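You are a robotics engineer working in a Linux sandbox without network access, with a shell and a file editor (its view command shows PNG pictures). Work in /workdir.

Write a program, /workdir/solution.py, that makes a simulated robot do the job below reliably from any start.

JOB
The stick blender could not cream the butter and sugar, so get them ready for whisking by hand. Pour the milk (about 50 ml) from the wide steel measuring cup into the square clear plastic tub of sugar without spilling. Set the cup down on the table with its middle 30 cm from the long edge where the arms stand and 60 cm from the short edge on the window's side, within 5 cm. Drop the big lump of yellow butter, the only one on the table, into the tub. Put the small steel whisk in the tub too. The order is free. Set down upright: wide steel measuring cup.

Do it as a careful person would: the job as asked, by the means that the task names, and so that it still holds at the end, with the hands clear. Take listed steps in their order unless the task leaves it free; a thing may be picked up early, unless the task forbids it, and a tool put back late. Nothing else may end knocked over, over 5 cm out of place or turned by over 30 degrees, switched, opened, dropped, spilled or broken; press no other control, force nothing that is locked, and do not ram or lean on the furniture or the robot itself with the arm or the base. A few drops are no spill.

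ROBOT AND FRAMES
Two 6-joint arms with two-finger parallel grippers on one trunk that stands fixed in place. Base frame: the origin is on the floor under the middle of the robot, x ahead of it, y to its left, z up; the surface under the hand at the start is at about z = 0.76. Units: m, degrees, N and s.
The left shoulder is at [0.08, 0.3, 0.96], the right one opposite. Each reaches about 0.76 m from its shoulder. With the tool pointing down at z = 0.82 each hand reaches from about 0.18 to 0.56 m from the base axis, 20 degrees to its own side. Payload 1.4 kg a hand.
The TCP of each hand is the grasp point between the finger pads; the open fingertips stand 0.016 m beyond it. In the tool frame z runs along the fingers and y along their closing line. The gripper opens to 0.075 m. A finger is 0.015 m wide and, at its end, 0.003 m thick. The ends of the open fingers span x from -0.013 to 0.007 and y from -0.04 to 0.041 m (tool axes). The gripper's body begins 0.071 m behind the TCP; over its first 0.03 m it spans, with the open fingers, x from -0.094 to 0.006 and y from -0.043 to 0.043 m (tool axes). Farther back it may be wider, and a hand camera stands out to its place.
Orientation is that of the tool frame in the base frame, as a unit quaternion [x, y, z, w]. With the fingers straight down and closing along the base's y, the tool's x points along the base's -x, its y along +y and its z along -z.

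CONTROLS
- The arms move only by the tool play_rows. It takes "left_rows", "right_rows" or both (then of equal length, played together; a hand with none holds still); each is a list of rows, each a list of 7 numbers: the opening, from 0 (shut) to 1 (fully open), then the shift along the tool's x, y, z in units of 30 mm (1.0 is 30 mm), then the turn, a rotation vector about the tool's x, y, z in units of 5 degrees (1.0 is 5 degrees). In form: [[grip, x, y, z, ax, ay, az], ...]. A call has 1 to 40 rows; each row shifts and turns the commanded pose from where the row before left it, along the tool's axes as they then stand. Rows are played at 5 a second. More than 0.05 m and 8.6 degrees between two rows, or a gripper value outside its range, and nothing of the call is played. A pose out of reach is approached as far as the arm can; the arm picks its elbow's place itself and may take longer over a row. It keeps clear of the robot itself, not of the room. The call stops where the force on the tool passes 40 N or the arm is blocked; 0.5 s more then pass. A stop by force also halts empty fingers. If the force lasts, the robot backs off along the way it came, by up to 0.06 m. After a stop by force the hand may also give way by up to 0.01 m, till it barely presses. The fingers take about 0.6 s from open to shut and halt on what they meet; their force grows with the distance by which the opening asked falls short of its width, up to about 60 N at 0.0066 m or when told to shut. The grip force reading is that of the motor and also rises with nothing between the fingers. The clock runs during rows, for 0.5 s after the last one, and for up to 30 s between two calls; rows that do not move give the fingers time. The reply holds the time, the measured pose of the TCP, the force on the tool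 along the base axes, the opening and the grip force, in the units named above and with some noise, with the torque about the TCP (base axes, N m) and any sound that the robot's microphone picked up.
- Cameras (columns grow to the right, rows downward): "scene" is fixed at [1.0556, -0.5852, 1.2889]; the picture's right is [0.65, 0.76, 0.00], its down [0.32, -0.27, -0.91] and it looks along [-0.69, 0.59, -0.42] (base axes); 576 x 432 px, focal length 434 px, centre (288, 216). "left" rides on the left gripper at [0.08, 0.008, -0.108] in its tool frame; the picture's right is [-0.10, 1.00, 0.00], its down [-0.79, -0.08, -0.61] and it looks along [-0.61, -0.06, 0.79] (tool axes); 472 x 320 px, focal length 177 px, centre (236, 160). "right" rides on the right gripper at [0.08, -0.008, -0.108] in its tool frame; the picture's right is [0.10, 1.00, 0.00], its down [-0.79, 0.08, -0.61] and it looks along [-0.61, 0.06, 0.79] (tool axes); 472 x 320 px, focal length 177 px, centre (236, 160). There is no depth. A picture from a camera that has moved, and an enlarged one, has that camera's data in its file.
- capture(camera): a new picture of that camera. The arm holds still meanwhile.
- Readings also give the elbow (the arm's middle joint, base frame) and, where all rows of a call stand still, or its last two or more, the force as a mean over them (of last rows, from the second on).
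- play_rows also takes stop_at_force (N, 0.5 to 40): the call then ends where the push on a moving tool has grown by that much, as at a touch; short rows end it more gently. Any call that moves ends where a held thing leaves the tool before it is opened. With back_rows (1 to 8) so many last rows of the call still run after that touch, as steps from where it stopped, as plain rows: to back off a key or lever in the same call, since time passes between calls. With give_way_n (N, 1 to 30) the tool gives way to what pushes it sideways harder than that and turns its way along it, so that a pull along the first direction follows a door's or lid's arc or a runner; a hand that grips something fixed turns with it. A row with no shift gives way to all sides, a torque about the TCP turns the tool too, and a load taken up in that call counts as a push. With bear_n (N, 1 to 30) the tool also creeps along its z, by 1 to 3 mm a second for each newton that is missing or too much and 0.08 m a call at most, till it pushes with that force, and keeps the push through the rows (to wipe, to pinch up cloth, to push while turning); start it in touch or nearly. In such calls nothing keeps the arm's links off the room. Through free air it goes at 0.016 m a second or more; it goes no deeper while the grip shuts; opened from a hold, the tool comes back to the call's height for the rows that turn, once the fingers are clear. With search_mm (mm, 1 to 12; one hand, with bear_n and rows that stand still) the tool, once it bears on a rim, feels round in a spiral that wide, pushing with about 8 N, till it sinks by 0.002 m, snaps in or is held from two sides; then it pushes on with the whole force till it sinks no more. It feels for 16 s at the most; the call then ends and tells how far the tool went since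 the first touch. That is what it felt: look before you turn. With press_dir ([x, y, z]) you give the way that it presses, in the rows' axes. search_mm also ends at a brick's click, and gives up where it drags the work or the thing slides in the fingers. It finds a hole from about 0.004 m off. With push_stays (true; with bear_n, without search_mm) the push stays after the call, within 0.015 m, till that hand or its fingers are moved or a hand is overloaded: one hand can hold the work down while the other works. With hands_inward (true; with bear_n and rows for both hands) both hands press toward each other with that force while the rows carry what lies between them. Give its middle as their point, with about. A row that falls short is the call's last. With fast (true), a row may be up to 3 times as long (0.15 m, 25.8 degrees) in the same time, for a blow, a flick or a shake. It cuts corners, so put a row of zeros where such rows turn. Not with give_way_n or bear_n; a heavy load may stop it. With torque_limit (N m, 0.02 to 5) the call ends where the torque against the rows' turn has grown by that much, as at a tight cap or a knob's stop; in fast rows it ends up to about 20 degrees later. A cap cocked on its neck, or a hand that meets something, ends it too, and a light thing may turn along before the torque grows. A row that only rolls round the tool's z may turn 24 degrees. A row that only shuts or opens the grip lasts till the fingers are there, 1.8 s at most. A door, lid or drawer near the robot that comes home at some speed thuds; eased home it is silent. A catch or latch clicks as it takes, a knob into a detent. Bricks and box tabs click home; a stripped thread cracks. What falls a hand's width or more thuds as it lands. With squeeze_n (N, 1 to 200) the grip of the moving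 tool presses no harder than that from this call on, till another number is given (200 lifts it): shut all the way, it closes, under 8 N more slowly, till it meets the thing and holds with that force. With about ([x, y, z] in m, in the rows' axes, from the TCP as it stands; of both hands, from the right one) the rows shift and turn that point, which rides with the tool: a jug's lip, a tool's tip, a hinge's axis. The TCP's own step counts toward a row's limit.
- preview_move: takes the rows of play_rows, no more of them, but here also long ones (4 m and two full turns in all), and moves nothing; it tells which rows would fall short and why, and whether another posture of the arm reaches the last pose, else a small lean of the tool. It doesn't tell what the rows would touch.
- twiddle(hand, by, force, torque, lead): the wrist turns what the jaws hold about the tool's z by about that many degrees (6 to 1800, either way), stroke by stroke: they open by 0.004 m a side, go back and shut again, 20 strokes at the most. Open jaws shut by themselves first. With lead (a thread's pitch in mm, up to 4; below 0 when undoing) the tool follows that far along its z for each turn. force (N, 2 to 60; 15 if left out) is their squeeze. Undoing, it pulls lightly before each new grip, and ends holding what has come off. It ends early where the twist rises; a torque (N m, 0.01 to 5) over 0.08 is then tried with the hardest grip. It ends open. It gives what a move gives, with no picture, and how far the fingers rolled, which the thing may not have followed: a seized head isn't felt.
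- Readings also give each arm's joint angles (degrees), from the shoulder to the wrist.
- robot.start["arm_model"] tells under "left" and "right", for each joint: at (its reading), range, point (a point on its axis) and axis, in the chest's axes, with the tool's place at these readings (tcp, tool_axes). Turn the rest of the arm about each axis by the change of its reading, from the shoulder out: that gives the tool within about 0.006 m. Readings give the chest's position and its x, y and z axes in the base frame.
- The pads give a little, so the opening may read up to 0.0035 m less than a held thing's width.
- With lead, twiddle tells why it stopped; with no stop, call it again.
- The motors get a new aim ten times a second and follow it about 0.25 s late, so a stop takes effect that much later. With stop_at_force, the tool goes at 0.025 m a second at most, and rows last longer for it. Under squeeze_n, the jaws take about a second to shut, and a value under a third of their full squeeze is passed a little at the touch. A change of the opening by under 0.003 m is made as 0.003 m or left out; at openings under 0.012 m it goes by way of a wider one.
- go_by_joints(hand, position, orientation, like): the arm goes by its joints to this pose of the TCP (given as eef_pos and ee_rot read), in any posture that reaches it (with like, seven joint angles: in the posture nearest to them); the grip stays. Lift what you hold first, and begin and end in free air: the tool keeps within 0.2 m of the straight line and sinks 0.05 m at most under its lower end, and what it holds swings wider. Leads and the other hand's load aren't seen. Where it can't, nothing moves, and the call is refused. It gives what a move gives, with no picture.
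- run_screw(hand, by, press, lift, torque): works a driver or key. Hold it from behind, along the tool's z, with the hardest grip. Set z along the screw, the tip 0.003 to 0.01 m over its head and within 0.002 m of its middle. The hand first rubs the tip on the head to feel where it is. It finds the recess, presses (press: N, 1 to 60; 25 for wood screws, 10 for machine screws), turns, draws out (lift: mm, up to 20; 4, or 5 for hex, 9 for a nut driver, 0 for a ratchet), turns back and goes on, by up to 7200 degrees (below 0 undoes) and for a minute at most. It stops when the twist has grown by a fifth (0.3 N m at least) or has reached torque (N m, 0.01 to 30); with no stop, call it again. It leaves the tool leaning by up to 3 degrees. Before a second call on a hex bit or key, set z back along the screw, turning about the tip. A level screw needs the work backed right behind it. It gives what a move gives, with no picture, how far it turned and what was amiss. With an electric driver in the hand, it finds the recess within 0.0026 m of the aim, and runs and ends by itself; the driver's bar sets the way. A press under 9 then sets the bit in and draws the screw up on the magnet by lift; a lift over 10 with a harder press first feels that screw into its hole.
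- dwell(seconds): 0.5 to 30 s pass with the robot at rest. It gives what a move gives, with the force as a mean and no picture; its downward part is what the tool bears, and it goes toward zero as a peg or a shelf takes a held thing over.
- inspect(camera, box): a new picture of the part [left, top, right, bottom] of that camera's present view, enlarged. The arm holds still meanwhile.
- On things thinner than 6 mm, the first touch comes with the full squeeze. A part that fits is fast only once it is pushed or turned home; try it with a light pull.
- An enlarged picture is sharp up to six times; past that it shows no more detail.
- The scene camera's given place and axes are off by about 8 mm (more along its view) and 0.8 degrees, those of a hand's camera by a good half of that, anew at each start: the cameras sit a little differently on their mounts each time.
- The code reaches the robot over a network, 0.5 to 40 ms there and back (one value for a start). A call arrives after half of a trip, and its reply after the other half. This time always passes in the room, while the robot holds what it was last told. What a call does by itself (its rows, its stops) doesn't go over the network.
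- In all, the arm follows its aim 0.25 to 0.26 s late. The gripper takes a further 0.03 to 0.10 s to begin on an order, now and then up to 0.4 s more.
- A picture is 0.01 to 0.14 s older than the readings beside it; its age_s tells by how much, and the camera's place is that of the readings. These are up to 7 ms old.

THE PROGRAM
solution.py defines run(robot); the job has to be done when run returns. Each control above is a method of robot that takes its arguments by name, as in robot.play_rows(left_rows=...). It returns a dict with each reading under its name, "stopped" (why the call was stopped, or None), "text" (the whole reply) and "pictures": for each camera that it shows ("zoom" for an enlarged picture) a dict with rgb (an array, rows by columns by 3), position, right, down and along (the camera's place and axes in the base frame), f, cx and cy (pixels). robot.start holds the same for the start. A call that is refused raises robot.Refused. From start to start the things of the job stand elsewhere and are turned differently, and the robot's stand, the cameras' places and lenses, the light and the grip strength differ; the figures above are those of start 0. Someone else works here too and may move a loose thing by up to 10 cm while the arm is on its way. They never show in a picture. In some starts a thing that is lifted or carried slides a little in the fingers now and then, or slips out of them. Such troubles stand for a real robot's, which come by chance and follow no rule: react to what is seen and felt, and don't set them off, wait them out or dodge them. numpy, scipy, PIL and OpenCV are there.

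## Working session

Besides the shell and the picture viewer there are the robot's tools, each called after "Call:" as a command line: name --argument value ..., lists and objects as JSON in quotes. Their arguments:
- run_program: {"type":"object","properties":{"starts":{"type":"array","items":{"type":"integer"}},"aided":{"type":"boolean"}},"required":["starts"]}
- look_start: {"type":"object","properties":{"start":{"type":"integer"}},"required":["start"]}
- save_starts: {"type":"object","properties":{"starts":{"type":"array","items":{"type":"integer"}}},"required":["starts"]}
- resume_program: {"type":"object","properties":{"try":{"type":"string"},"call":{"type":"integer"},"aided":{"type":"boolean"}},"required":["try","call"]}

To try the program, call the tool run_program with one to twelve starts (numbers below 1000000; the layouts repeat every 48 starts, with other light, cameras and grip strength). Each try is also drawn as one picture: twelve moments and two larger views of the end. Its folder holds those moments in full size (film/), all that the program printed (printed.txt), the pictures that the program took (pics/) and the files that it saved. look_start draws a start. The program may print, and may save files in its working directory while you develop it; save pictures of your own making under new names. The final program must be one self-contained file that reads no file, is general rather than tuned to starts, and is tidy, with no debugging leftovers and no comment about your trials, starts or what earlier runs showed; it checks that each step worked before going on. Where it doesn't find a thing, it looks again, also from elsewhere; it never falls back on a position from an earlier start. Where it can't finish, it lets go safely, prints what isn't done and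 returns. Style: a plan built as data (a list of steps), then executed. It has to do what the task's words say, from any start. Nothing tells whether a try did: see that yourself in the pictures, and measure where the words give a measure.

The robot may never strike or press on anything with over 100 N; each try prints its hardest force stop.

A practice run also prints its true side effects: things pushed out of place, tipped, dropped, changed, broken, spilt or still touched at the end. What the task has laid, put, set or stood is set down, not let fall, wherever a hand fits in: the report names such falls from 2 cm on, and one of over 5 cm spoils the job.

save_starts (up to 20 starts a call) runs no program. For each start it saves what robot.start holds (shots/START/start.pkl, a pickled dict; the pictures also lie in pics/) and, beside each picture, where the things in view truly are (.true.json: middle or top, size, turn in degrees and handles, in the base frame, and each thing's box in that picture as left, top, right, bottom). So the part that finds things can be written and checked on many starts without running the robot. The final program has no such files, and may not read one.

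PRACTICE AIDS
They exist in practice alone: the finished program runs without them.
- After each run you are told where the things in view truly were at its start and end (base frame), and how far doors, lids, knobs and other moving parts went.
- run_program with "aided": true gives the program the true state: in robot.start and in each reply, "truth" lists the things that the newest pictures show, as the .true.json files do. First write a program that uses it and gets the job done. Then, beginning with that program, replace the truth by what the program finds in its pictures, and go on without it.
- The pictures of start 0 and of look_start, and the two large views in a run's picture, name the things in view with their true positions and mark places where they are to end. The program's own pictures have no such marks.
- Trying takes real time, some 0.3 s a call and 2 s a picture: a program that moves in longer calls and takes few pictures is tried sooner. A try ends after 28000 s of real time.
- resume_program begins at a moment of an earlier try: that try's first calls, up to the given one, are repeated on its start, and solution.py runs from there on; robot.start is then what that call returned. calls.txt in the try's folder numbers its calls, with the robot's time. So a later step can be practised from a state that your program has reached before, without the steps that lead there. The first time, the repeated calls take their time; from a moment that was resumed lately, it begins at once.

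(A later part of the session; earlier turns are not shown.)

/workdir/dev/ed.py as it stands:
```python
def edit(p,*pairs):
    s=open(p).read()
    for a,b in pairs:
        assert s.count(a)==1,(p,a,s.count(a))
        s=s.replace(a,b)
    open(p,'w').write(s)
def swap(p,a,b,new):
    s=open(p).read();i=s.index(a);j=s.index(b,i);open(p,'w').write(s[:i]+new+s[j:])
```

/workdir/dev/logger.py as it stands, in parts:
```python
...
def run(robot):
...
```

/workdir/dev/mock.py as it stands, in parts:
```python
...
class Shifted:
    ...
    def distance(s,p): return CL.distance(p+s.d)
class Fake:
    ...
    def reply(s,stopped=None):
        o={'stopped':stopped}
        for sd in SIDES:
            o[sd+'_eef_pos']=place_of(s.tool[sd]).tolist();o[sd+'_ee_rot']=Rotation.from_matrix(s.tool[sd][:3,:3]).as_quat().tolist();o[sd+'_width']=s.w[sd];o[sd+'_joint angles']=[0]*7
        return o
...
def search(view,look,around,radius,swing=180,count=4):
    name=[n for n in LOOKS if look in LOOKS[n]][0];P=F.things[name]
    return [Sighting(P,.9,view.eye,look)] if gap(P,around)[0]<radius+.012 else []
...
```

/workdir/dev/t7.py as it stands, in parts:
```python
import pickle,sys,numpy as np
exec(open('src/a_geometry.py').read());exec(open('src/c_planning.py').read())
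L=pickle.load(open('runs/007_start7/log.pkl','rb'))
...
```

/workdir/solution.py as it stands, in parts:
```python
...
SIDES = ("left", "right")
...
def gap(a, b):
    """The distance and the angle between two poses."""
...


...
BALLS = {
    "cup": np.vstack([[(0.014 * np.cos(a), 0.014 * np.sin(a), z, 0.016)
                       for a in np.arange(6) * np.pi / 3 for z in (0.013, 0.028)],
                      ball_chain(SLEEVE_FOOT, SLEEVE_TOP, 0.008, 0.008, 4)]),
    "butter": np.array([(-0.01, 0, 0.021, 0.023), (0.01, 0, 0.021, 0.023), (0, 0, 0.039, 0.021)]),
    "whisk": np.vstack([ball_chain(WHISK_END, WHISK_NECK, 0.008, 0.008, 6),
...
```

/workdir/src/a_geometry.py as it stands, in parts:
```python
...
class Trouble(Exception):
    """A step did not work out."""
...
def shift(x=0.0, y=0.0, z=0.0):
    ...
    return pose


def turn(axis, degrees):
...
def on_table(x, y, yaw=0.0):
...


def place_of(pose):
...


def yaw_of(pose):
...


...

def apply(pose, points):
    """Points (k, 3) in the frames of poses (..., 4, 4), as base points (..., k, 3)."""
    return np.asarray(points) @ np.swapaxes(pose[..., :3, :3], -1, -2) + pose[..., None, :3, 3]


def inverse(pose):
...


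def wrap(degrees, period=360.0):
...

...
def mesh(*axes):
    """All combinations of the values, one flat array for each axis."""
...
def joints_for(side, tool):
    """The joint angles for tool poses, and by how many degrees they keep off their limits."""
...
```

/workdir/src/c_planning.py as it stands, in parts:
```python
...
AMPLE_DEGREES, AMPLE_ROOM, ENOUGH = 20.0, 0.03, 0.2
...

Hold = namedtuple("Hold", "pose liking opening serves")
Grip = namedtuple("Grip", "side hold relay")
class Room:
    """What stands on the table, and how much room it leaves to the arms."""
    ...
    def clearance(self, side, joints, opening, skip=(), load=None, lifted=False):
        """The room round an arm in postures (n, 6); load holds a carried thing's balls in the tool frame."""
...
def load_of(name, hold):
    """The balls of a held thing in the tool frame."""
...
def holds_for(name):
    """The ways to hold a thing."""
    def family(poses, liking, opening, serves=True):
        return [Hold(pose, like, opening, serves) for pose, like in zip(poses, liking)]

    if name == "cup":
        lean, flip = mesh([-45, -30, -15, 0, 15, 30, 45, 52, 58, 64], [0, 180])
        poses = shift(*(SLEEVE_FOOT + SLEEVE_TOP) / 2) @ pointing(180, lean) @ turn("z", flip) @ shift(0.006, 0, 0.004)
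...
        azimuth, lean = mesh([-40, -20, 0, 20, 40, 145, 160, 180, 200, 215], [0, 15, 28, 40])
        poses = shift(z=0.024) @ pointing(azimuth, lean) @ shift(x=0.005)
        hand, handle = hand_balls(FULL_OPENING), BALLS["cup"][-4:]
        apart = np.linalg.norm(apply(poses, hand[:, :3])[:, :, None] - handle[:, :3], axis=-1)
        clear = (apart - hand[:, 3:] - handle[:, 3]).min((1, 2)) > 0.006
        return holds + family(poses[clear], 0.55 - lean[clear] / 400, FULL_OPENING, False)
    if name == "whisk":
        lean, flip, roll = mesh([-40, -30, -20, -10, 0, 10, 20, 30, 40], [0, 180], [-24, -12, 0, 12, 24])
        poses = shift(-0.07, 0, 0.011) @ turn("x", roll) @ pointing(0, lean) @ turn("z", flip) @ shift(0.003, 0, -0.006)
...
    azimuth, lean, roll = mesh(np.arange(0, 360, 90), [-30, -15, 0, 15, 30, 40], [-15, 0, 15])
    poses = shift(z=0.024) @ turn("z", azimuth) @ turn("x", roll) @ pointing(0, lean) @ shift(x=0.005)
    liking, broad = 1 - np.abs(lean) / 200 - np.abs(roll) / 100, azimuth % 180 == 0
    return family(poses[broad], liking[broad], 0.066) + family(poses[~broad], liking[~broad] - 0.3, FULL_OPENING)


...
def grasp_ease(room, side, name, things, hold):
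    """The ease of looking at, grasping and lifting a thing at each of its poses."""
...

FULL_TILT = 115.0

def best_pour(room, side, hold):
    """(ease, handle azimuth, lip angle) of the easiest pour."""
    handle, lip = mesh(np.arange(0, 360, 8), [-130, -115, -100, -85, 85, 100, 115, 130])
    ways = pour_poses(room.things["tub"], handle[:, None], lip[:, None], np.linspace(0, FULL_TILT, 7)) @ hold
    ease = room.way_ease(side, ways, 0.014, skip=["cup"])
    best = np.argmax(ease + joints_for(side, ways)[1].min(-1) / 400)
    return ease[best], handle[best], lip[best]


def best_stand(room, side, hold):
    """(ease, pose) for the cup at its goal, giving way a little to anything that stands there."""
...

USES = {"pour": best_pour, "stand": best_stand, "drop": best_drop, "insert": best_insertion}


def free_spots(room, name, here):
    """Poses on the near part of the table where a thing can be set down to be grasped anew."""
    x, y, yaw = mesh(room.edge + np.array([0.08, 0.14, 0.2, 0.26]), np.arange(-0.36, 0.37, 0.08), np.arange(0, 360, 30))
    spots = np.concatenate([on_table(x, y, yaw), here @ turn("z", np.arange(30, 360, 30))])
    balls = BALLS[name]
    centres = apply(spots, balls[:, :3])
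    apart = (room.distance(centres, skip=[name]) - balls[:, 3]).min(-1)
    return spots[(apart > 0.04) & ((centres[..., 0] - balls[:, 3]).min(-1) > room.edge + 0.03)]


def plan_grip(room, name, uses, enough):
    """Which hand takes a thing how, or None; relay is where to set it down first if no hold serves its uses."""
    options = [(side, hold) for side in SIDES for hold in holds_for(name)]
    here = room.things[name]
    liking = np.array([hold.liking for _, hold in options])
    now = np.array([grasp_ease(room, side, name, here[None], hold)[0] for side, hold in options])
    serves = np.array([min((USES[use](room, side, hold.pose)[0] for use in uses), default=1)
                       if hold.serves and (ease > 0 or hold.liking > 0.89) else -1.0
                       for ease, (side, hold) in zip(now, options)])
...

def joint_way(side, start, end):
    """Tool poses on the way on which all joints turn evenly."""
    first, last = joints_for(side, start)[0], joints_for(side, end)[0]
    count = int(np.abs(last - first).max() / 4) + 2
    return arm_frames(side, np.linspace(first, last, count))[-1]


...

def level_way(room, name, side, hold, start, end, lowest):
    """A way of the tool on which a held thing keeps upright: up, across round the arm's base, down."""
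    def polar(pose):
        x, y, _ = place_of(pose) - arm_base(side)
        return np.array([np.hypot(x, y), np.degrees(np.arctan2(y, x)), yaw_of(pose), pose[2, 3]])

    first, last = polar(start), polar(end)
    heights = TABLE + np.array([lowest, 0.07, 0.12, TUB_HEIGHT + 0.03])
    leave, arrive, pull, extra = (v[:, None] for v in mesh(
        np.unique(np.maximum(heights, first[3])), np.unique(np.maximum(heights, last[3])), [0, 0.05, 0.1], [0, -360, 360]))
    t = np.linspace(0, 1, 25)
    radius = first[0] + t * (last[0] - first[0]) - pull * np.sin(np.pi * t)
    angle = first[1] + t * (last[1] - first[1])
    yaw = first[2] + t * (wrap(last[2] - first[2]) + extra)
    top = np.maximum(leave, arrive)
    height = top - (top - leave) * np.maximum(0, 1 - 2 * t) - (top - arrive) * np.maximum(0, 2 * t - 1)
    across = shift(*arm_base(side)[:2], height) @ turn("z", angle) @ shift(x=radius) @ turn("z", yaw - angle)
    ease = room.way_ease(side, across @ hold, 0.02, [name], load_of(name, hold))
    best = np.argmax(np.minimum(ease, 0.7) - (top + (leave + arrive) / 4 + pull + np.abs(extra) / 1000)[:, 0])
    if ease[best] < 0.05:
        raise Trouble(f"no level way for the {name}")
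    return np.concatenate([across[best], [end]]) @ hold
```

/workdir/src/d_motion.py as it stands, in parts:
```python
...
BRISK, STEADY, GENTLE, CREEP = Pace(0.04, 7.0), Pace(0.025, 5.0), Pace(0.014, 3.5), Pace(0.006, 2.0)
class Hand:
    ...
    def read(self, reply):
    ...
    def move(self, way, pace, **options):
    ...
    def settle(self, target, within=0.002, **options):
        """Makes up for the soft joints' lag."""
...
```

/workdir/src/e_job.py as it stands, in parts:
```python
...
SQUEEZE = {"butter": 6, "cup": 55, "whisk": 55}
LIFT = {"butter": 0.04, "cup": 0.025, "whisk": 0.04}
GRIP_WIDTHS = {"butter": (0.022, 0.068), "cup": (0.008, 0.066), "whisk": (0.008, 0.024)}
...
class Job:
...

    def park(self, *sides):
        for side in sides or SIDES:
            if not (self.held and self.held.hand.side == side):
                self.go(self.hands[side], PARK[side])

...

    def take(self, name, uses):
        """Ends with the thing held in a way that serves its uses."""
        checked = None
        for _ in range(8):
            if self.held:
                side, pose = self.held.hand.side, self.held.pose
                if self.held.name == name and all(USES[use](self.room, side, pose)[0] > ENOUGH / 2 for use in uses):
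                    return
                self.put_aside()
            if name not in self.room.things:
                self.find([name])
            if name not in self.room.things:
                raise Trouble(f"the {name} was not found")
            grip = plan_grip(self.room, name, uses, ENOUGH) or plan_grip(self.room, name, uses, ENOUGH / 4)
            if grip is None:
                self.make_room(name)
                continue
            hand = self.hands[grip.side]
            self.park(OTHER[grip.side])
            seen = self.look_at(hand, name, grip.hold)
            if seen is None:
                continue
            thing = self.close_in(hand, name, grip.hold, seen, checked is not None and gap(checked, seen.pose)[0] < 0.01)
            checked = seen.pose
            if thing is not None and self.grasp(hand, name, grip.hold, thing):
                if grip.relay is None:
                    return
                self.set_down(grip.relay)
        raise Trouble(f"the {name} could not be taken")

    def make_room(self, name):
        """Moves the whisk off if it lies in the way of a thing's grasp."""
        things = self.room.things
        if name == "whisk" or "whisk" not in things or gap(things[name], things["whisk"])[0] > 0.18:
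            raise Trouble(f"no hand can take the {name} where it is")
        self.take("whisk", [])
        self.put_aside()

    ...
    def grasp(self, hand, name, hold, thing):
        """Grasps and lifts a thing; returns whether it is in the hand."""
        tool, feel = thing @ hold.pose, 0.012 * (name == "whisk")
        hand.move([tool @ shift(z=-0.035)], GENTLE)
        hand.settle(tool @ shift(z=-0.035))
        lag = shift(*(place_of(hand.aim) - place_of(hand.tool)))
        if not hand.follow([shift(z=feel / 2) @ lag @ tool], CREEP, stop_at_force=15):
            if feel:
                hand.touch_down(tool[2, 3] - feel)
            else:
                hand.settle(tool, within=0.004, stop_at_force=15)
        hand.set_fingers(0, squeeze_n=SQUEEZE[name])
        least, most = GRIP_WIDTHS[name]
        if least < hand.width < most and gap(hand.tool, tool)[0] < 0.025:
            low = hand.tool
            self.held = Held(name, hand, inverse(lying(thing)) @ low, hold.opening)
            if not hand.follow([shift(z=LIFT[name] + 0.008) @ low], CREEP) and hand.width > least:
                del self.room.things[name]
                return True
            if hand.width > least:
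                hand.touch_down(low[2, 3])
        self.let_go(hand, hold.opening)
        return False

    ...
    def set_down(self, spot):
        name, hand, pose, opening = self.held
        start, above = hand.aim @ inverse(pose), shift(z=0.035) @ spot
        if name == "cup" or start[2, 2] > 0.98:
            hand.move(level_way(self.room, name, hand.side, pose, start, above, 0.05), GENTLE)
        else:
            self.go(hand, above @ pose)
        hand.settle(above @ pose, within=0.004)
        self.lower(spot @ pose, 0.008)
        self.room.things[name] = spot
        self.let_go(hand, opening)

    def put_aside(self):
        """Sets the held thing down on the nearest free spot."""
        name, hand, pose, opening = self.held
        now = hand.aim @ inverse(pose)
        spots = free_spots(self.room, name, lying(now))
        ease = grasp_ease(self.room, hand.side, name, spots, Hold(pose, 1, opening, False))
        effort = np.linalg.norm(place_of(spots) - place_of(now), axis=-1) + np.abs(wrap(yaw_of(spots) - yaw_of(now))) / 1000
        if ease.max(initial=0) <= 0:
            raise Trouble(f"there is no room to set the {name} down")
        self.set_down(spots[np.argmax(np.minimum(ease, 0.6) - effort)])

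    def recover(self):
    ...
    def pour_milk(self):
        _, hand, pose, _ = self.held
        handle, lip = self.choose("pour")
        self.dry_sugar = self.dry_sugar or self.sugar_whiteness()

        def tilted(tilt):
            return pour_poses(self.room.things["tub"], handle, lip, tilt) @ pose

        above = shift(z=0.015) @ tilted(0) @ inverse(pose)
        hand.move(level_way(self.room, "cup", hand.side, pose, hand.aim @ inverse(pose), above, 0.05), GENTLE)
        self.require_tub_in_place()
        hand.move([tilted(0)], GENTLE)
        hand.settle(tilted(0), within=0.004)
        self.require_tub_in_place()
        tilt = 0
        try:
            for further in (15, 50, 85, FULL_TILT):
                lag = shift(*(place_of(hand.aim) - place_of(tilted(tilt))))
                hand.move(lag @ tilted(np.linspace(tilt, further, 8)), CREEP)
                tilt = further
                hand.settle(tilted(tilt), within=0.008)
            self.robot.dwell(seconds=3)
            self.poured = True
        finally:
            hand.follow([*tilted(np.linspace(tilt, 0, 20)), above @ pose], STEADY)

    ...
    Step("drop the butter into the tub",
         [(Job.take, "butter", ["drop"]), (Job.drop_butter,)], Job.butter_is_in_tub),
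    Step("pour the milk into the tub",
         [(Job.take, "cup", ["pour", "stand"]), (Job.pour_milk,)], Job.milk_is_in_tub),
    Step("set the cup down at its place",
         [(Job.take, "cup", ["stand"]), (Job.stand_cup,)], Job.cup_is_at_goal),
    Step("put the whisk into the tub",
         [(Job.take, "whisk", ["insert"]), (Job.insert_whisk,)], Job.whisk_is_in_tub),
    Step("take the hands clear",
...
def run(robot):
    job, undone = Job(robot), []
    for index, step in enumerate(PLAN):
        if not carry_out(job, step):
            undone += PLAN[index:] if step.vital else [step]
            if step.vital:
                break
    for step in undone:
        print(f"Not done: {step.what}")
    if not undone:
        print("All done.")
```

```bash
cd /workdir && python3 - <<'EOF'
import sys;sys.path.insert(0,'dev')
from ed import *
A,B,C,D,E=[f'src/{n}.py' for n in('a_geometry','b_seeing','c_planning','d_motion','e_job')]
edit(E,('LIFT = {"butter": 0.04, "cup": 0.025, "whisk": 0.04}','LIFT = {"butter": 0.045, "cup": 0.033, "whisk": 0.045}'),('LIFT[name] + 0.008','LIFT[name]'),
('shift(z=0.035) @ spot','shift(z=LIFT[name] - 0.008) @ spot'),('pose, start, above, 0.05)','pose, start, above, LIFT[name])'),
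('''                hand.settle(tool, within=0.004, stop_at_force=15)
''','''                with suppress(Trouble):
                    hand.settle(tool, within=0.004, stop_at_force=15)
'''),
('''        things = self.room.things
        if name == "whisk" or "whisk" not in things or gap(things[name], things["whisk"])[0] > 0.18:
''','''        whisk = self.room.things.get("whisk")
        if name == "whisk" or whisk is None or stands_free(self.room, "whisk", whisk):
'''))
swap(C,'def free_spots(','def plan_grip(','''def stands_free(room, name, poses):
    """Whether a thing at each of the poses leaves room for fingers round it, and is well on the table."""
    balls = BALLS[name]
    centres = apply(poses, balls[:, :3])
    apart = (room.distance(centres, skip=[name]) - balls[:, 3]).min(-1)
    return (apart > 0.04) & ((centres[..., 0] - balls[:, 3]).min(-1) > room.edge + 0.03)


def free_spots(room, name, here):
    """Poses on the near part of the table where a thing can be set down to be grasped anew."""
    x, y, yaw = mesh(room.edge + np.array([0.08, 0.14, 0.2, 0.26]), np.arange(-0.36, 0.37, 0.08), np.arange(0, 360, 30))
    spots = np.concatenate([on_table(x, y, yaw), here @ turn("z", np.arange(30, 360, 30))])
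    return spots[stands_free(room, name, spots)]


''')
EOF
sed -i "s/if look in LOOKS\[n\]/if any(look is l for l in LOOKS[n])/" dev/mock.py
export OMP_NUM_THREADS=1 OPENBLAS_NUM_THREADS=1
(python3 dev/mock.py 'range(0,36)' 2 > v/m0.txt 2>&1 &  python3 dev/mock.py 'range(0,36)' 1 > v/m1.txt 2>&1; wait); cat v/m0.txt v/m1.txt | sed 's/"All done."/OK/; s/butter/b/g; s/whisk/w/g; s/"[^"]*tub has been moved"/TM/g' | grep '"\|UNREACH\|Error' | cut -c1-330 | head; cat v/m0.txt v/m1.txt | grep -c 'All done'
```

```text
0 robot 0s cpu 0s [-149.   43.]   File "/workdir/src/d_motion.py", line 22, in read |     self.push = reply[f"{self.side}_contact_force"][2] |                 ~~~~~^^^^^^^^^^^^^^^^^^^^^^^^^^^^^^ | KeyError: 'left_contact_force'
1 robot 0s cpu 0s [-147. -120.]   File "/workdir/src/d_motion.py", line 22, in read |     self.push = reply[f"{self.side}_contact_force"][2] |                 ~~~~~^^^^^^^^^^^^^^^^^^^^^^^^^^^^^^ | KeyError: 'left_contact_force'
2 robot 0s cpu 0s [-164.  -17.]   File "/workdir/src/d_motion.py", line 22, in read |     self.push = reply[f"{self.side}_contact_force"][2] |                 ~~~~~^^^^^^^^^^^^^^^^^^^^^^^^^^^^^^ | KeyError: 'left_contact_force'
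3 robot 0s cpu 0s [-101.  -82.]   File "/workdir/src/d_motion.py", line 22, in read |     self.push = reply[f"{self.side}_contact_force"][2] |                 ~~~~~^^^^^^^^^^^^^^^^^^^^^^^^^^^^^^ | KeyError: 'left_contact_force'
4 robot 0s cpu 0s [-233.   28.]   File "/workdir/src/d_motion.py", line 22, in read |     self.push = reply[f"{self.side}_contact_force"][2] |                 ~~~~~^^^^^^^^^^^^^^^^^^^^^^^^^^^^^^ | KeyError: 'left_contact_force'
5 robot 0s cpu 0s [-91.  63.]   File "/workdir/src/d_motion.py", line 22, in read |     self.push = reply[f"{self.side}_contact_force"][2] |                 ~~~~~^^^^^^^^^^^^^^^^^^^^^^^^^^^^^^ | KeyError: 'left_contact_force'
6 robot 0s cpu 0s [-137.   18.]   File "/workdir/src/d_motion.py", line 22, in read |     self.push = reply[f"{self.side}_contact_force"][2] |                 ~~~~~^^^^^^^^^^^^^^^^^^^^^^^^^^^^^^ | KeyError: 'left_contact_force'
7 robot 0s cpu 0s [-184.  -11.]   File "/workdir/src/d_motion.py", line 22, in read |     self.push = reply[f"{self.side}_contact_force"][2] |                 ~~~~~^^^^^^^^^^^^^^^^^^^^^^^^^^^^^^ | KeyError: 'left_contact_force'
8 robot 0s cpu 0s [-153.   40.]   File "/workdir/src/d_motion.py", line 22, in read |     self.push = reply[f"{self.side}_contact_force"][2] |                 ~~~~~^^^^^^^^^^^^^^^^^^^^^^^^^^^^^^ | KeyError: 'left_contact_force'
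9 robot 0s cpu 0s [-215.  -98.]   File "/workdir/src/d_motion.py", line 22, in read |     self.push = reply[f"{self.side}_contact_force"][2] |                 ~~~~~^^^^^^^^^^^^^^^^^^^^^^^^^^^^^^ | KeyError: 'left_contact_force'
0
```

```bash
cd /workdir && sed -i "s/o\[sd+'_joint angles'\]=\[0\]\*7/o[sd+'_joint angles']=[0]*7;o[sd+'_contact_force']=[0,0,0]/" dev/mock.py
cat > dev/mockall.sh <<'EOF'
cd /workdir; export OMP_NUM_THREADS=1 OPENBLAS_NUM_THREADS=1
(python3 dev/mock.py 'range(0,36)' $1 > v/m0.txt 2>&1 &  python3 dev/mock.py 'range(0,36)' $2 > v/m1.txt 2>&1; wait); cat v/m0.txt v/m1.txt | sed 's/"All done."/OK/; s/butter/b/g; s/whisk/w/g; s/"[^"]*tub has been moved"/TM/g' | grep '"\|UNREACH\|Error' | cut -c1-330 | head -6; cat v/m0.txt v/m1.txt | grep -c 'All done'
EOF
sh dev/mockall.sh 1 2; sh dev/mockall.sh 3 4
```

```text
28 robot 182s cpu 12s [8. 6.] b in; cup down; cup down; w down; MOVED w; "put the w into the tub: no hand can take the w where it is"; "put the w into the tub: no hand can take the w where it is"; "put the w into the tub: no hand can take the w where it is"; "put the w into the tub: no hand can take the w where it is"; "Not done
3 robot 124s cpu 8s [-101.  -82.] MOVED tub; TM; b in; "pour the milk into the tub: no hand can take the cup where it is"; "pour the milk into the tub: no hand can take the cup where it is"; "pour the milk into the tub: no hand can take the cup where it is"; "pour the milk into the tub: no hand can take the cup where it is"; "se
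29 robot 248s cpu 11s [8. 6.] b in; "pour the milk into the tub: no level way for the cup"; cup down; cup down; cup down; w down; w in; OK
70
10 robot 173s cpu 2s [10.  2.] b in; cup down; MOVED tub; TM; "pour the milk into the tub: no level way for the cup"; MOVED tub; "pour the milk into the tub: no level way for the cup"; "pour the milk into the tub: no level way for the cup"; cup down; w down; w in; "Not done: pour the milk into the tub"
29 robot 253s cpu 4s [8. 6.] MOVED tub; TM; b in; "pour the milk into the tub: no level way for the cup"; cup down; cup down; cup down; w down; w in; OK
20 robot 231s cpu 6s [10.  2.] b in; cup down; MOVED w; MOVED w; w down; MOVED w; w down; "put the w into the tub: the w could not be taken"; w in; OK
27 robot 283s cpu 6s [8. 6.] MOVED b; b in; MOVED cup; MOVED cup; cup down; MOVED cup; cup down; MOVED cup; "pour the milk into the tub: the cup could not be taken"; cup down; cup down; w in; OK
28 robot 1136s cpu 26s [-180. -289.] MOVED tub; TM; b in; cup down; MOVED tub; TM; cup down; cup down; cup down; cup down; cup down; cup down; cup down; cup down; cup down; "pour the milk into the tub: the cup could not be taken"; cup down; cup down; cup down; cup down; cup down; cup down; MOVED cup; "pour the milk into the tub:
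29 robot 255s cpu 4s [8. 6.] MOVED b; b in; "pour the milk into the tub: no level way for the cup"; cup down; cup down; cup down; w down; w in; OK
68
```

```bash
cd /workdir && cat > dev/t34.py <<'EOF'
import sys
src=open('dev/mock.py').read().split("if __name__")[0];exec(src)
_lw=level_way
def level_way(room,name,side,hold,start,end,lowest):
    try: return _lw(room,name,side,hold,start,end,lowest)
    except Trouble:
        tb=sys.exc_info()[2].tb_next.tb_frame.f_locals;W=tb['across']@hold;q,sp=joints_for(side,W)
        cl=room.clearance(side,q.reshape(-1,6),.02,[name],load_of(name,hold)).reshape(sp.shape)
        b=np.argmax(np.minimum(sp/20,cl/.03).min(-1));print('LW',side,place_of(start).round(2).tolist(),round(yaw_of(start)),place_of(end).round(2).tolist(),round(yaw_of(end)),'spare',sp[b,::2].round().astype(int),'clear',(cl[b,::2]*1000).round().astype(int));raise
def tell(): print({k:(*place_of(v)[:2].round(2).tolist(),round(yaw_of(v))) for k,v in F.things.items() if v[0,3]<2},F.c[:2].round(2).tolist())
for st,d in((29,0),(10,3),(28,1),(3,2),(28,4)):
    F=Fake(st,st+d*100,d);pr=print;seen=set()
    def print(*a):
        s=' '.join(map(str,a))
        if s not in seen: seen.add(s);pr(s[:260])
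    ATTEMPTS=2;print('==',st,d);run(F);tell();print=pr
EOF
python3 dev/t34.py 2>&1 | tail -40
```

```text
== 29 0
LW left [0.42, 0.1, 0.79] 78 [0.48, 0.04, 0.78] -150 spare [ 32  30  16   0 -17 -35 -53 -53 -37 -22  -8   7  21] clear [79 79 79 79 67 40 26 20 21 28 45 73 79]
pour the milk into the tub: no level way for the cup
All done.
{'tub': (0.63, -0.14, -107), 'cup': (0.59, 0.21, -140)} [0.28, 0.8]
== 10 3
pour the milk into the tub: the tub has been moved
LW left [0.52, -0.18, 0.95] 152 [0.55, -0.24, 0.95] 144 spare [32 30 28 26 24 21 19 16 13 10  6  1 -4] clear [49 49 49 49 49 49 50 50 51 51 52 52 51]
pour the milk into the tub: no level way for the cup
Not done: pour the milk into the tub
{'tub': (0.57, -0.21, -88), 'cup': (0.54, 0.15, -170)} [0.23, 0.75]
== 28 1
put the whisk into the tub: no hand can take the whisk where it is
Not done: put the whisk into the tub
{'tub': (0.52, -0.13, -105), 'cup': (0.59, 0.11, -140), 'whisk': (0.48, -0.23, -42)} [0.28, 0.7]
== 3 2
drop the butter into the tub: the tub has been moved
pour the milk into the tub: no hand can take the cup where it is
set the cup down at its place: no hand can take the cup where it is
Not done: pour the milk into the tub
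Not done: set the cup down at its place
{'tub': (0.59, -0.04, -11), 'cup': (0.53, 0.07, 60)} [0.33, 0.75]
== 28 4
drop the butter into the tub: the tub has been moved
pour the milk into the tub: the tub has been moved
pour the milk into the tub: the cup could not be taken
set the cup down at its place: the cup could not be taken
Not done: pour the milk into the tub
Not done: set the cup down at its place
{'tub': (0.57, 0.03, -121), 'cup': (0.41, -0.19, 138)} [0.28, 0.7]
```

```bash
cd /workdir && cat > dev/t35.py <<'EOF'
src=open('dev/mock.py').read().split("if __name__")[0];exec(src)
for st in range(36):
    F=Fake(st,0,0);r=Room();r.things={k:v for k,v in F.things.items() if k!='butter'};r.edge=F.c[0];r.goal=F.c[:2]+[.3,-.6];r.clutter=Shifted(F.c);o=[]
    for side in SIDES:
        for h in holds_for('cup'):
            if not h.serves: continue
            g=grasp_ease(r,side,'cup',r.things['cup'][None],h)[0]
            if g>0:
                p=best_pour(r,side,h.pose)[0];s=best_stand(r,side,h.pose)[0];o.append((round(min(g,p),2),side[0],round(np.degrees(np.arcsin(-h.pose[0,2]))),round(g,2),round(p,2),round(s,2)))
    print(st,round(yaw_of(r.things['cup'])),[tuple(float(x) if not isinstance(x,str) else x for x in y[1:]) for y in sorted(o)[::-1][:1]],end='; ')
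EOF
python3 dev/t35.py
```

```text
0 -165 [('r', 52.0, 0.3, 0.06, 0.81)]; 1 1 [('r', -15.0, 0.07, -1.0, -4.81)]; 2 -59 [('l', 0.0, 0.23, -1.0, 0.1)]; 3 60 []; 4 -130 [('r', 52.0, 0.25, 0.14, 0.9)]; 5 -159 [('r', 64.0, 0.93, 0.86, 0.93)]; 6 -62 [('l', -15.0, 1.0, -1.0, -1.6)]; 7 -174 [('r', 30.0, 0.2, -1.0, -1.22)]; 8 -21 [('l', -15.0, 1.0, -1.0, -2.15)]; 9 133 [('l', 52.0, 0.42, -0.0, 1.0)]; 10 95 [('l', 58.0, 0.28, 0.17, 1.0)]; 11 54 [('r', -45.0, 0.83, -0.38, -1.94)]; 12 -15 [('l', -15.0, 0.0, -1.0, -3.23)]; 13 120 [('l', 64.0, 0.93, 0.16, 0.93)]; 14 8 [('r', -45.0, 1.0, -0.4, -2.2)]; 15 -64 [('l', 0.0, 0.34, -1.0, 0.28)]; 16 -180 [('r', 58.0, 0.55, 0.56, 0.89)]; 17 -12 [('l', -15.0, 1.0, -1.0, -1.19)]; 18 125 [('l', 64.0, 0.54, 0.63, 0.93)]; 19 -19 [('r', -45.0, 1.0, -0.33, 0.28)]; 20 92 [('l', 64.0, 0.6, 0.81, 0.93)]; 21 -25 [('l', -15.0, 1.0, -1.0, 0.28)]; 22 23 [('l', -15.0, 0.7, -1.0, -0.23)]; 23 -114 [('r', 64.0, 0.93, 0.93, 0.93)]; 24 -80 [('l', -15.0, 0.31, -1.0, -2.42)]; 25 165 [('l', 30.0, 0.32, -1.0, 1.0)]; 26 124 [('l', 64.0, 0.93, -0.29, 0.93)]; 27 -3 [('r', -45.0, 1.0, -0.46, -2.2)]; 28 -79 [('l', -15.0, 0.59, -1.0, -2.15)]; 29 78 [('r', -45.0, 1.0, -1.0, -5.32)]; 30 -44 [('l', -15.0, 1.0, -1.0, -4.32)]; 31 -6 [('l', -15.0, 1.0, -1.0, -1.19)]; 32 58 [('l', 15.0, 0.07, -1.0, 0.74)]; 33 2 [('l', 0.0, 0.08, -1.0, -0.22)]; 34 79 [('l', 15.0, 0.31, -1.0, 1.0)]; 35 167 [('r', 0.0, 0.25, -1.0, -6.93)]; 
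```

```bash
cd /workdir && python3 - <<'EOF'
import sys;sys.path.insert(0,'dev')
from ed import *
A,B,C,D,E=[f'src/{n}.py' for n in('a_geometry','b_seeing','c_planning','d_motion','e_job')]
swap(C,'def plan_grip(','def joint_way(','''def plan_grip(room, name, use, enough):
    """Which hand takes a thing how, or None; relay is where to set it down first if no hold serves the use."""
    options = [(side, hold) for side in SIDES for hold in holds_for(name)]
    here = room.things[name]
    liking = np.array([hold.liking for _, hold in options])
    now = np.array([grasp_ease(room, side, name, here[None], hold)[0] for side, hold in options])
    serves = np.array([use_ease(room, use, side, hold.pose) if hold.serves and (ease > 0 or hold.liking > 0.89) else -1.0
                       for ease, (side, hold) in zip(now, options)])

    def merit(ease):
        return np.where(ease > enough, np.minimum(ease, 0.7), ease - 3)

    direct = merit(np.minimum(now, serves)) + liking
    best = np.argmax(direct)
    firsts, finals = np.flatnonzero(now > enough), np.flatnonzero(serves > 1.5 * enough)
    if min(now[best], serves[best]) < 1.5 * enough and len(firsts) and len(finals):
        spots = free_spots(room, name, here)
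        there = {k: grasp_ease(room, options[k][0], name, spots, options[k][1]) for k in {*firsts, *finals}}
        worth = np.max([merit(np.minimum(there[k], serves[k])) + liking[k] for k in finals], 0)
        handy = np.hypot(spots[:, 0, 3] - room.edge - 0.12, np.abs(spots[:, 1, 3]) - 0.15)
        worth = np.where(worth > 0, worth + 1, -5 * handy)
        worth -= 0.6 * np.linalg.norm(place_of(spots) - place_of(here), axis=-1)
        worth -= np.abs(wrap(yaw_of(spots) - yaw_of(here))) / 1500
        relays = np.array([merit(np.minimum(now[k], there[k])) + liking[k] + worth for k in firsts])
        for k, spot in zip(*np.unravel_index(np.argsort(-relays.ravel())[:60], relays.shape)):
            side, hold = options[firsts[k]]
            if relays[k, spot] > (2 if direct[best] > 0 else 0):
                with suppress(Trouble):
                    level_way(room, name, side, hold.pose, here, spots[spot], ENOUGH / 2 + enough / 4)
                    return Grip(side, hold, spots[spot])
    return Grip(*options[best], None) if direct[best] > 0 else None


''')
edit(C,('''USES = {"pour": best_pour, "stand": best_stand, "drop": best_drop, "insert": best_insertion}
''','''USES = {"pour": best_pour, "stand": best_stand, "drop": best_drop, "insert": best_insertion}


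def use_ease(room, use, side, hold):
    return USES[use](room, side, hold)[0] if use else 1.0
'''),
('def level_way(room, name, side, hold, start, end, lowest):','def level_way(room, name, side, hold, start, end, enough=0.0):'),
('np.array([lowest, 0.07,','np.array([LIFT[name], 0.07,'),('if ease[best] < 0.05:','if ease[best] <= enough:'),
('''Hold = namedtuple(''','''LIFT = {"butter": 0.045, "cup": 0.033, "whisk": 0.045}

Hold = namedtuple('''),
('''np.linspace(0, FULL_TILT, 7)) @ hold
''','''np.linspace(0, FULL_TILT, 7)) @ hold
    ways = np.concatenate([shift(z=POUR_RISE) @ ways[:, :1], ways], 1)
'''),('FULL_TILT = 115.0','FULL_TILT, POUR_RISE = 115.0, 0.015'),
('''        return family(poses, 1 - np.abs(lean) / 400 - np.abs(roll) / 100, 0.045)
''','''        liking = 1 - np.abs(lean) / 400 - np.abs(roll) / 100
        plain = lean % 20 == 0
        return family(poses, liking, 0.045) + family(shift(0.04, 0, 0.003) @ poses[plain], liking[plain] - 0.4, 0.045, False)
'''))
edit(E,('\nLIFT = {"butter": 0.045, "cup": 0.033, "whisk": 0.045}',''),('start, above, LIFT[name])','start, above)'),('above, 0.05), GENTLE)','above), GENTLE)'),
('above = shift(z=0.015) @ tilted(0)','above = shift(z=POUR_RISE) @ tilted(0)'),
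('''    def take(self, name, uses):
        """Ends with the thing held in a way that serves its uses."""''','''    def take(self, name, use):
        """Ends with the thing held in a way that serves its use."""'''),
('all(USES[use](self.room, side, pose)[0] > ENOUGH / 2 for use in uses)','use_ease(self.room, use, side, pose) > ENOUGH / 4'),
('plan_grip(self.room, name, uses, ENOUGH) or plan_grip(self.room, name, uses, ENOUGH / 4)','plan_grip(self.room, name, use, ENOUGH) or plan_grip(self.room, name, use, ENOUGH / 4)'),
('self.take("whisk", [])','self.take("whisk", None)'),('["drop"]','"drop"'),('["pour", "stand"]','"pour"'),('["stand"]','"stand"'),('["insert"]','"insert"'))
EOF
sh dev/mockall.sh 0 1;  awk '{n=gsub(/cup down/,""); c[n]++} END {for(k in c) printf "%s:%s ",k,c[k]}' v/m0.txt; sh dev/mockall.sh 3 4;sh dev/mockall.sh 5 6
```

```text
11 robot 184s cpu 2s [8. 6.] b in; cup down; "pour the milk into the tub: no level way for the cup"; "pour the milk into the tub: no level way for the cup"; "pour the milk into the tub: no level way for the cup"; "pour the milk into the tub: no level way for the cup"; cup down; cup down; w in; "Not done: pour the milk into the t
71
1:5 2:30 3:1 20 robot 231s cpu 5s [10.  2.] b in; cup down; MOVED w; MOVED w; w down; MOVED w; w down; "put the w into the tub: the w could not be taken"; w in; OK
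27 robot 283s cpu 4s [8. 6.] MOVED b; b in; MOVED cup; MOVED cup; cup down; MOVED cup; cup down; MOVED cup; "pour the milk into the tub: the cup could not be taken"; cup down; cup down; w in; OK
30 robot 209s cpu 2s [9. 5.] MOVED b; MOVED w; w down; "drop the b into the tub: no hand can take the b where it is"; "drop the b into the tub: no hand can take the b where it is"; "drop the b into the tub: no hand can take the b where it is"; "drop the b into the tub: no hand can take the b where it is"; cup down; MOVED cup; cu
71
23 robot 157s cpu 3s [ -4. -98.] b in; MOVED cup; w down; "pour the milk into the tub: no hand can take the cup where it is"; "pour the milk into the tub: no hand can take the cup where it is"; "pour the milk into the tub: no hand can take the cup where it is"; "pour the milk into the tub: no hand can take the cup where it is"; 
11 robot 144s cpu 1s [  44. -393.] b in; MOVED cup; cup down; "set the cup down at its place: no level way for the cup"; "set the cup down at its place: no level way for the cup"; "set the cup down at its place: no level way for the cup"; "set the cup down at its place: no level way for the cup"; "put the w into the tub: no leve
70
```

```bash
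cd /workdir && sed -i 's/def level_way(room,name,side,hold,start,end,lowest):/def level_way(room,name,side,hold,start,end,*lowest):/; s/_lw(room,name,side,hold,start,end,lowest)/_lw(room,name,side,hold,start,end,*lowest)/; s/for st,d in(.*):$/for st,d in eval(sys.argv[1]):/; s/^        tb=sys.exc_info/        if lowest: raise\n        tb=sys.exc_info/' dev/t34.py && grep -c . dev/t34.py && python3 dev/t34.py '[(11,0),(11,1),(11,6),(30,3),(30,4),(23,5)]' | grep -v 'All done' | cut -c1-240
```

```text
17
== 11 0
LW right [0.31, 0.12, 0.79] -60 [0.55, -0.17, 0.95] 136 spare [ 20   7  -6 -20 -33 -47 -61 -49 -36 -23 -10   3  16] clear [ 79  95 113 101  92  98 113 116  92  69  52  49  49]
pour the milk into the tub: no level way for the cup
Not done: pour the milk into the tub
{'tub': (0.54, -0.21, 166), 'cup': (0.54, 0.16, -140)} [0.23, 0.75]
== 11 1
{'tub': (0.54, -0.21, 166), 'cup': (0.54, 0.16, -140)} [0.23, 0.75]
== 11 6
LW right [0.57, -0.24, 0.95] -112 [0.43, -0.28, 0.78] 120 spare [ 16   6  -8 -21 -34 -48 -61 -44 -26  -8   9  24  24] clear [51 50 49 49 56 68 79 73 65 60 58 52 45]
set the cup down at its place: no level way for the cup
put the whisk into the tub: no level way for the cup
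take the hands clear: no level way for the cup
Not done: set the cup down at its place
Not done: put the whisk into the tub
Not done: take the hands clear
{'tub': (0.54, -0.21, 166), 'cup': (0.57, -0.24, -112), 'whisk': (0.34, -0.29, -68)} [0.23, 0.75]
== 30 3
put the whisk into the tub: the tub has been moved
{'tub': (0.52, -0.1, 110), 'cup': (0.64, 0.11, -150)} [0.33, 0.7]
== 30 4
drop the butter into the tub: no hand can take the butter where it is
Not done: drop the butter into the tub
{'butter': (0.66, -0.19, 100), 'tub': (0.61, -0.09, 100), 'cup': (0.64, 0.1, -150)} [0.33, 0.7]
== 23 5
pour the milk into the tub: no hand can take the cup where it is
set the cup down at its place: no hand can take the cup where it is
Not done: pour the milk into the tub
Not done: set the cup down at its place
{'tub': (0.65, -0.18, 62), 'cup': (0.63, 0.0, -103)} [0.33, 0.7]
```

```bash
cd /workdir && python3 - <<'EOF'
import sys;sys.path.insert(0,'dev')
from ed import *
A,B,C,D,E=[f'src/{n}.py' for n in('a_geometry','b_seeing','c_planning','d_motion','e_job')]
edit(C,('''        holds = family(poses, 1 - np.abs(lean - 45) / 250, 0.05)
''','''        liking, natural = 1 - np.abs(lean - 45) / 250, (lean > 0) & (flip == 0)
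        holds = family(poses[natural], liking[natural], 0.05) + family(poses[~natural], liking[~natural], 0.05, False)
'''))
edit(E,('''        if ease.max(initial=0) <= 0:
            raise Trouble(f"there is no room to set the {name} down")
        self.set_down(spots[np.argmax(np.minimum(ease, 0.6) - effort)])
''','''        for spot in spots[[k for k in np.argsort(effort - np.minimum(ease, 0.6)) if ease[k] > 0][:40]]:
            if not is_level(now) or has_level_way(self.room, name, hand.side, pose, now, spot, ENOUGH / 4):
                return self.set_down(spot)
        raise Trouble(f"there is no room to set the {name} down")
'''),('if name == "cup" or start[2, 2] > 0.98:','if name == "cup" or is_level(start):'))
edit(A,('''def apply(pose, points):''','''def is_level(pose):
    return pose[2, 2] > 0.98


def apply(pose, points):'''))
edit(C,('''            if relays[k, spot] > (2 if direct[best] > 0 else 0):
                with suppress(Trouble):
                    level_way(room, name, side, hold.pose, here, spots[spot], ENOUGH / 2 + enough / 4)
                    return Grip(side, hold, spots[spot])
''','''            if (relays[k, spot] > (2 if direct[best] > 0 else 0)
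                    and has_level_way(room, name, side, hold.pose, here, spots[spot], 0.75 * enough)):
                return Grip(side, hold, spots[spot])
'''),('def level_way(room, name, side, hold, start, end, enough=0.0):\n    """A way of the tool on which a held thing keeps upright: up, across round the arm\'s base, down."""',
'def best_level_way(room, name, side, hold, start, end):\n    """(ease, way of the tool) on which a held thing keeps upright: up, across round the arm\'s base, down."""'),
('''    if ease[best] <= enough:
        raise Trouble(f"no level way for the {name}")
    return np.concatenate([across[best], [end]]) @ hold
''','''    return ease[best], np.concatenate([across[best], [end]]) @ hold
'''),('has_level_way(room, name, side, hold.pose, here, spots[spot], 0.75 * enough))','best_level_way(room, name, side, hold.pose, here, spots[spot])[0] > 0.75 * enough)'))
edit(E,('has_level_way(self.room, name, hand.side, pose, now, spot, ENOUGH / 4)','best_level_way(self.room, name, hand.side, pose, now, spot)[0] > ENOUGH / 4'),
('''        start, above = hand.aim @ inverse(pose), shift(z=LIFT[name] - 0.008) @ spot
        if name == "cup" or is_level(start):
            hand.move(level_way(self.room, name, hand.side, pose, start, above), GENTLE)
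''','''        above = shift(z=LIFT[name] - 0.008) @ spot
        if name == "cup" or is_level(hand.aim @ inverse(pose)):
            self.carry_level(above)
'''),
('''        hand.move(level_way(self.room, "cup", hand.side, pose, hand.aim @ inverse(pose), above), GENTLE)
''','''        self.carry_level(above)
'''),
('''    def park(self, *sides):''','''    def carry_level(self, end):
        name, hand, pose, _ = self.held
        ease, way = best_level_way(self.room, name, hand.side, pose, hand.aim @ inverse(pose), end)
        if ease <= -0.1:
            raise Trouble(f"no level way for the {name}")
        hand.move(way, GENTLE)

    def park(self, *sides):'''))
EOF
sh dev/mockall.sh 0 1;  awk '{n=gsub(/cup down/,""); c[n]++} END {for(k in c) printf "%s:%s ",k,c[k]}' v/m0.txt; sh dev/mockall.sh 6 7 | cut -c1-200; sh dev/mockall.sh 8 9 | cut -c1-200
```

```text
72
1:5 2:31 31 robot 240s cpu 2s [8. 6.] b in; MOVED cup; MOVED cup; MOVED cup; cup down; MOVED cup; "pour the milk into the tub: the cup could not be taken"; cup down; cup down; w in; OK
72
34 robot 235s cpu 3s [8. 6.] MOVED tub; TM; MOVED tub; TM; b in; cup down; cup down; MOVED w; "put the w into the tub: the w can't be brought to the tub in this hold"; w down; w in; OK
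72
```

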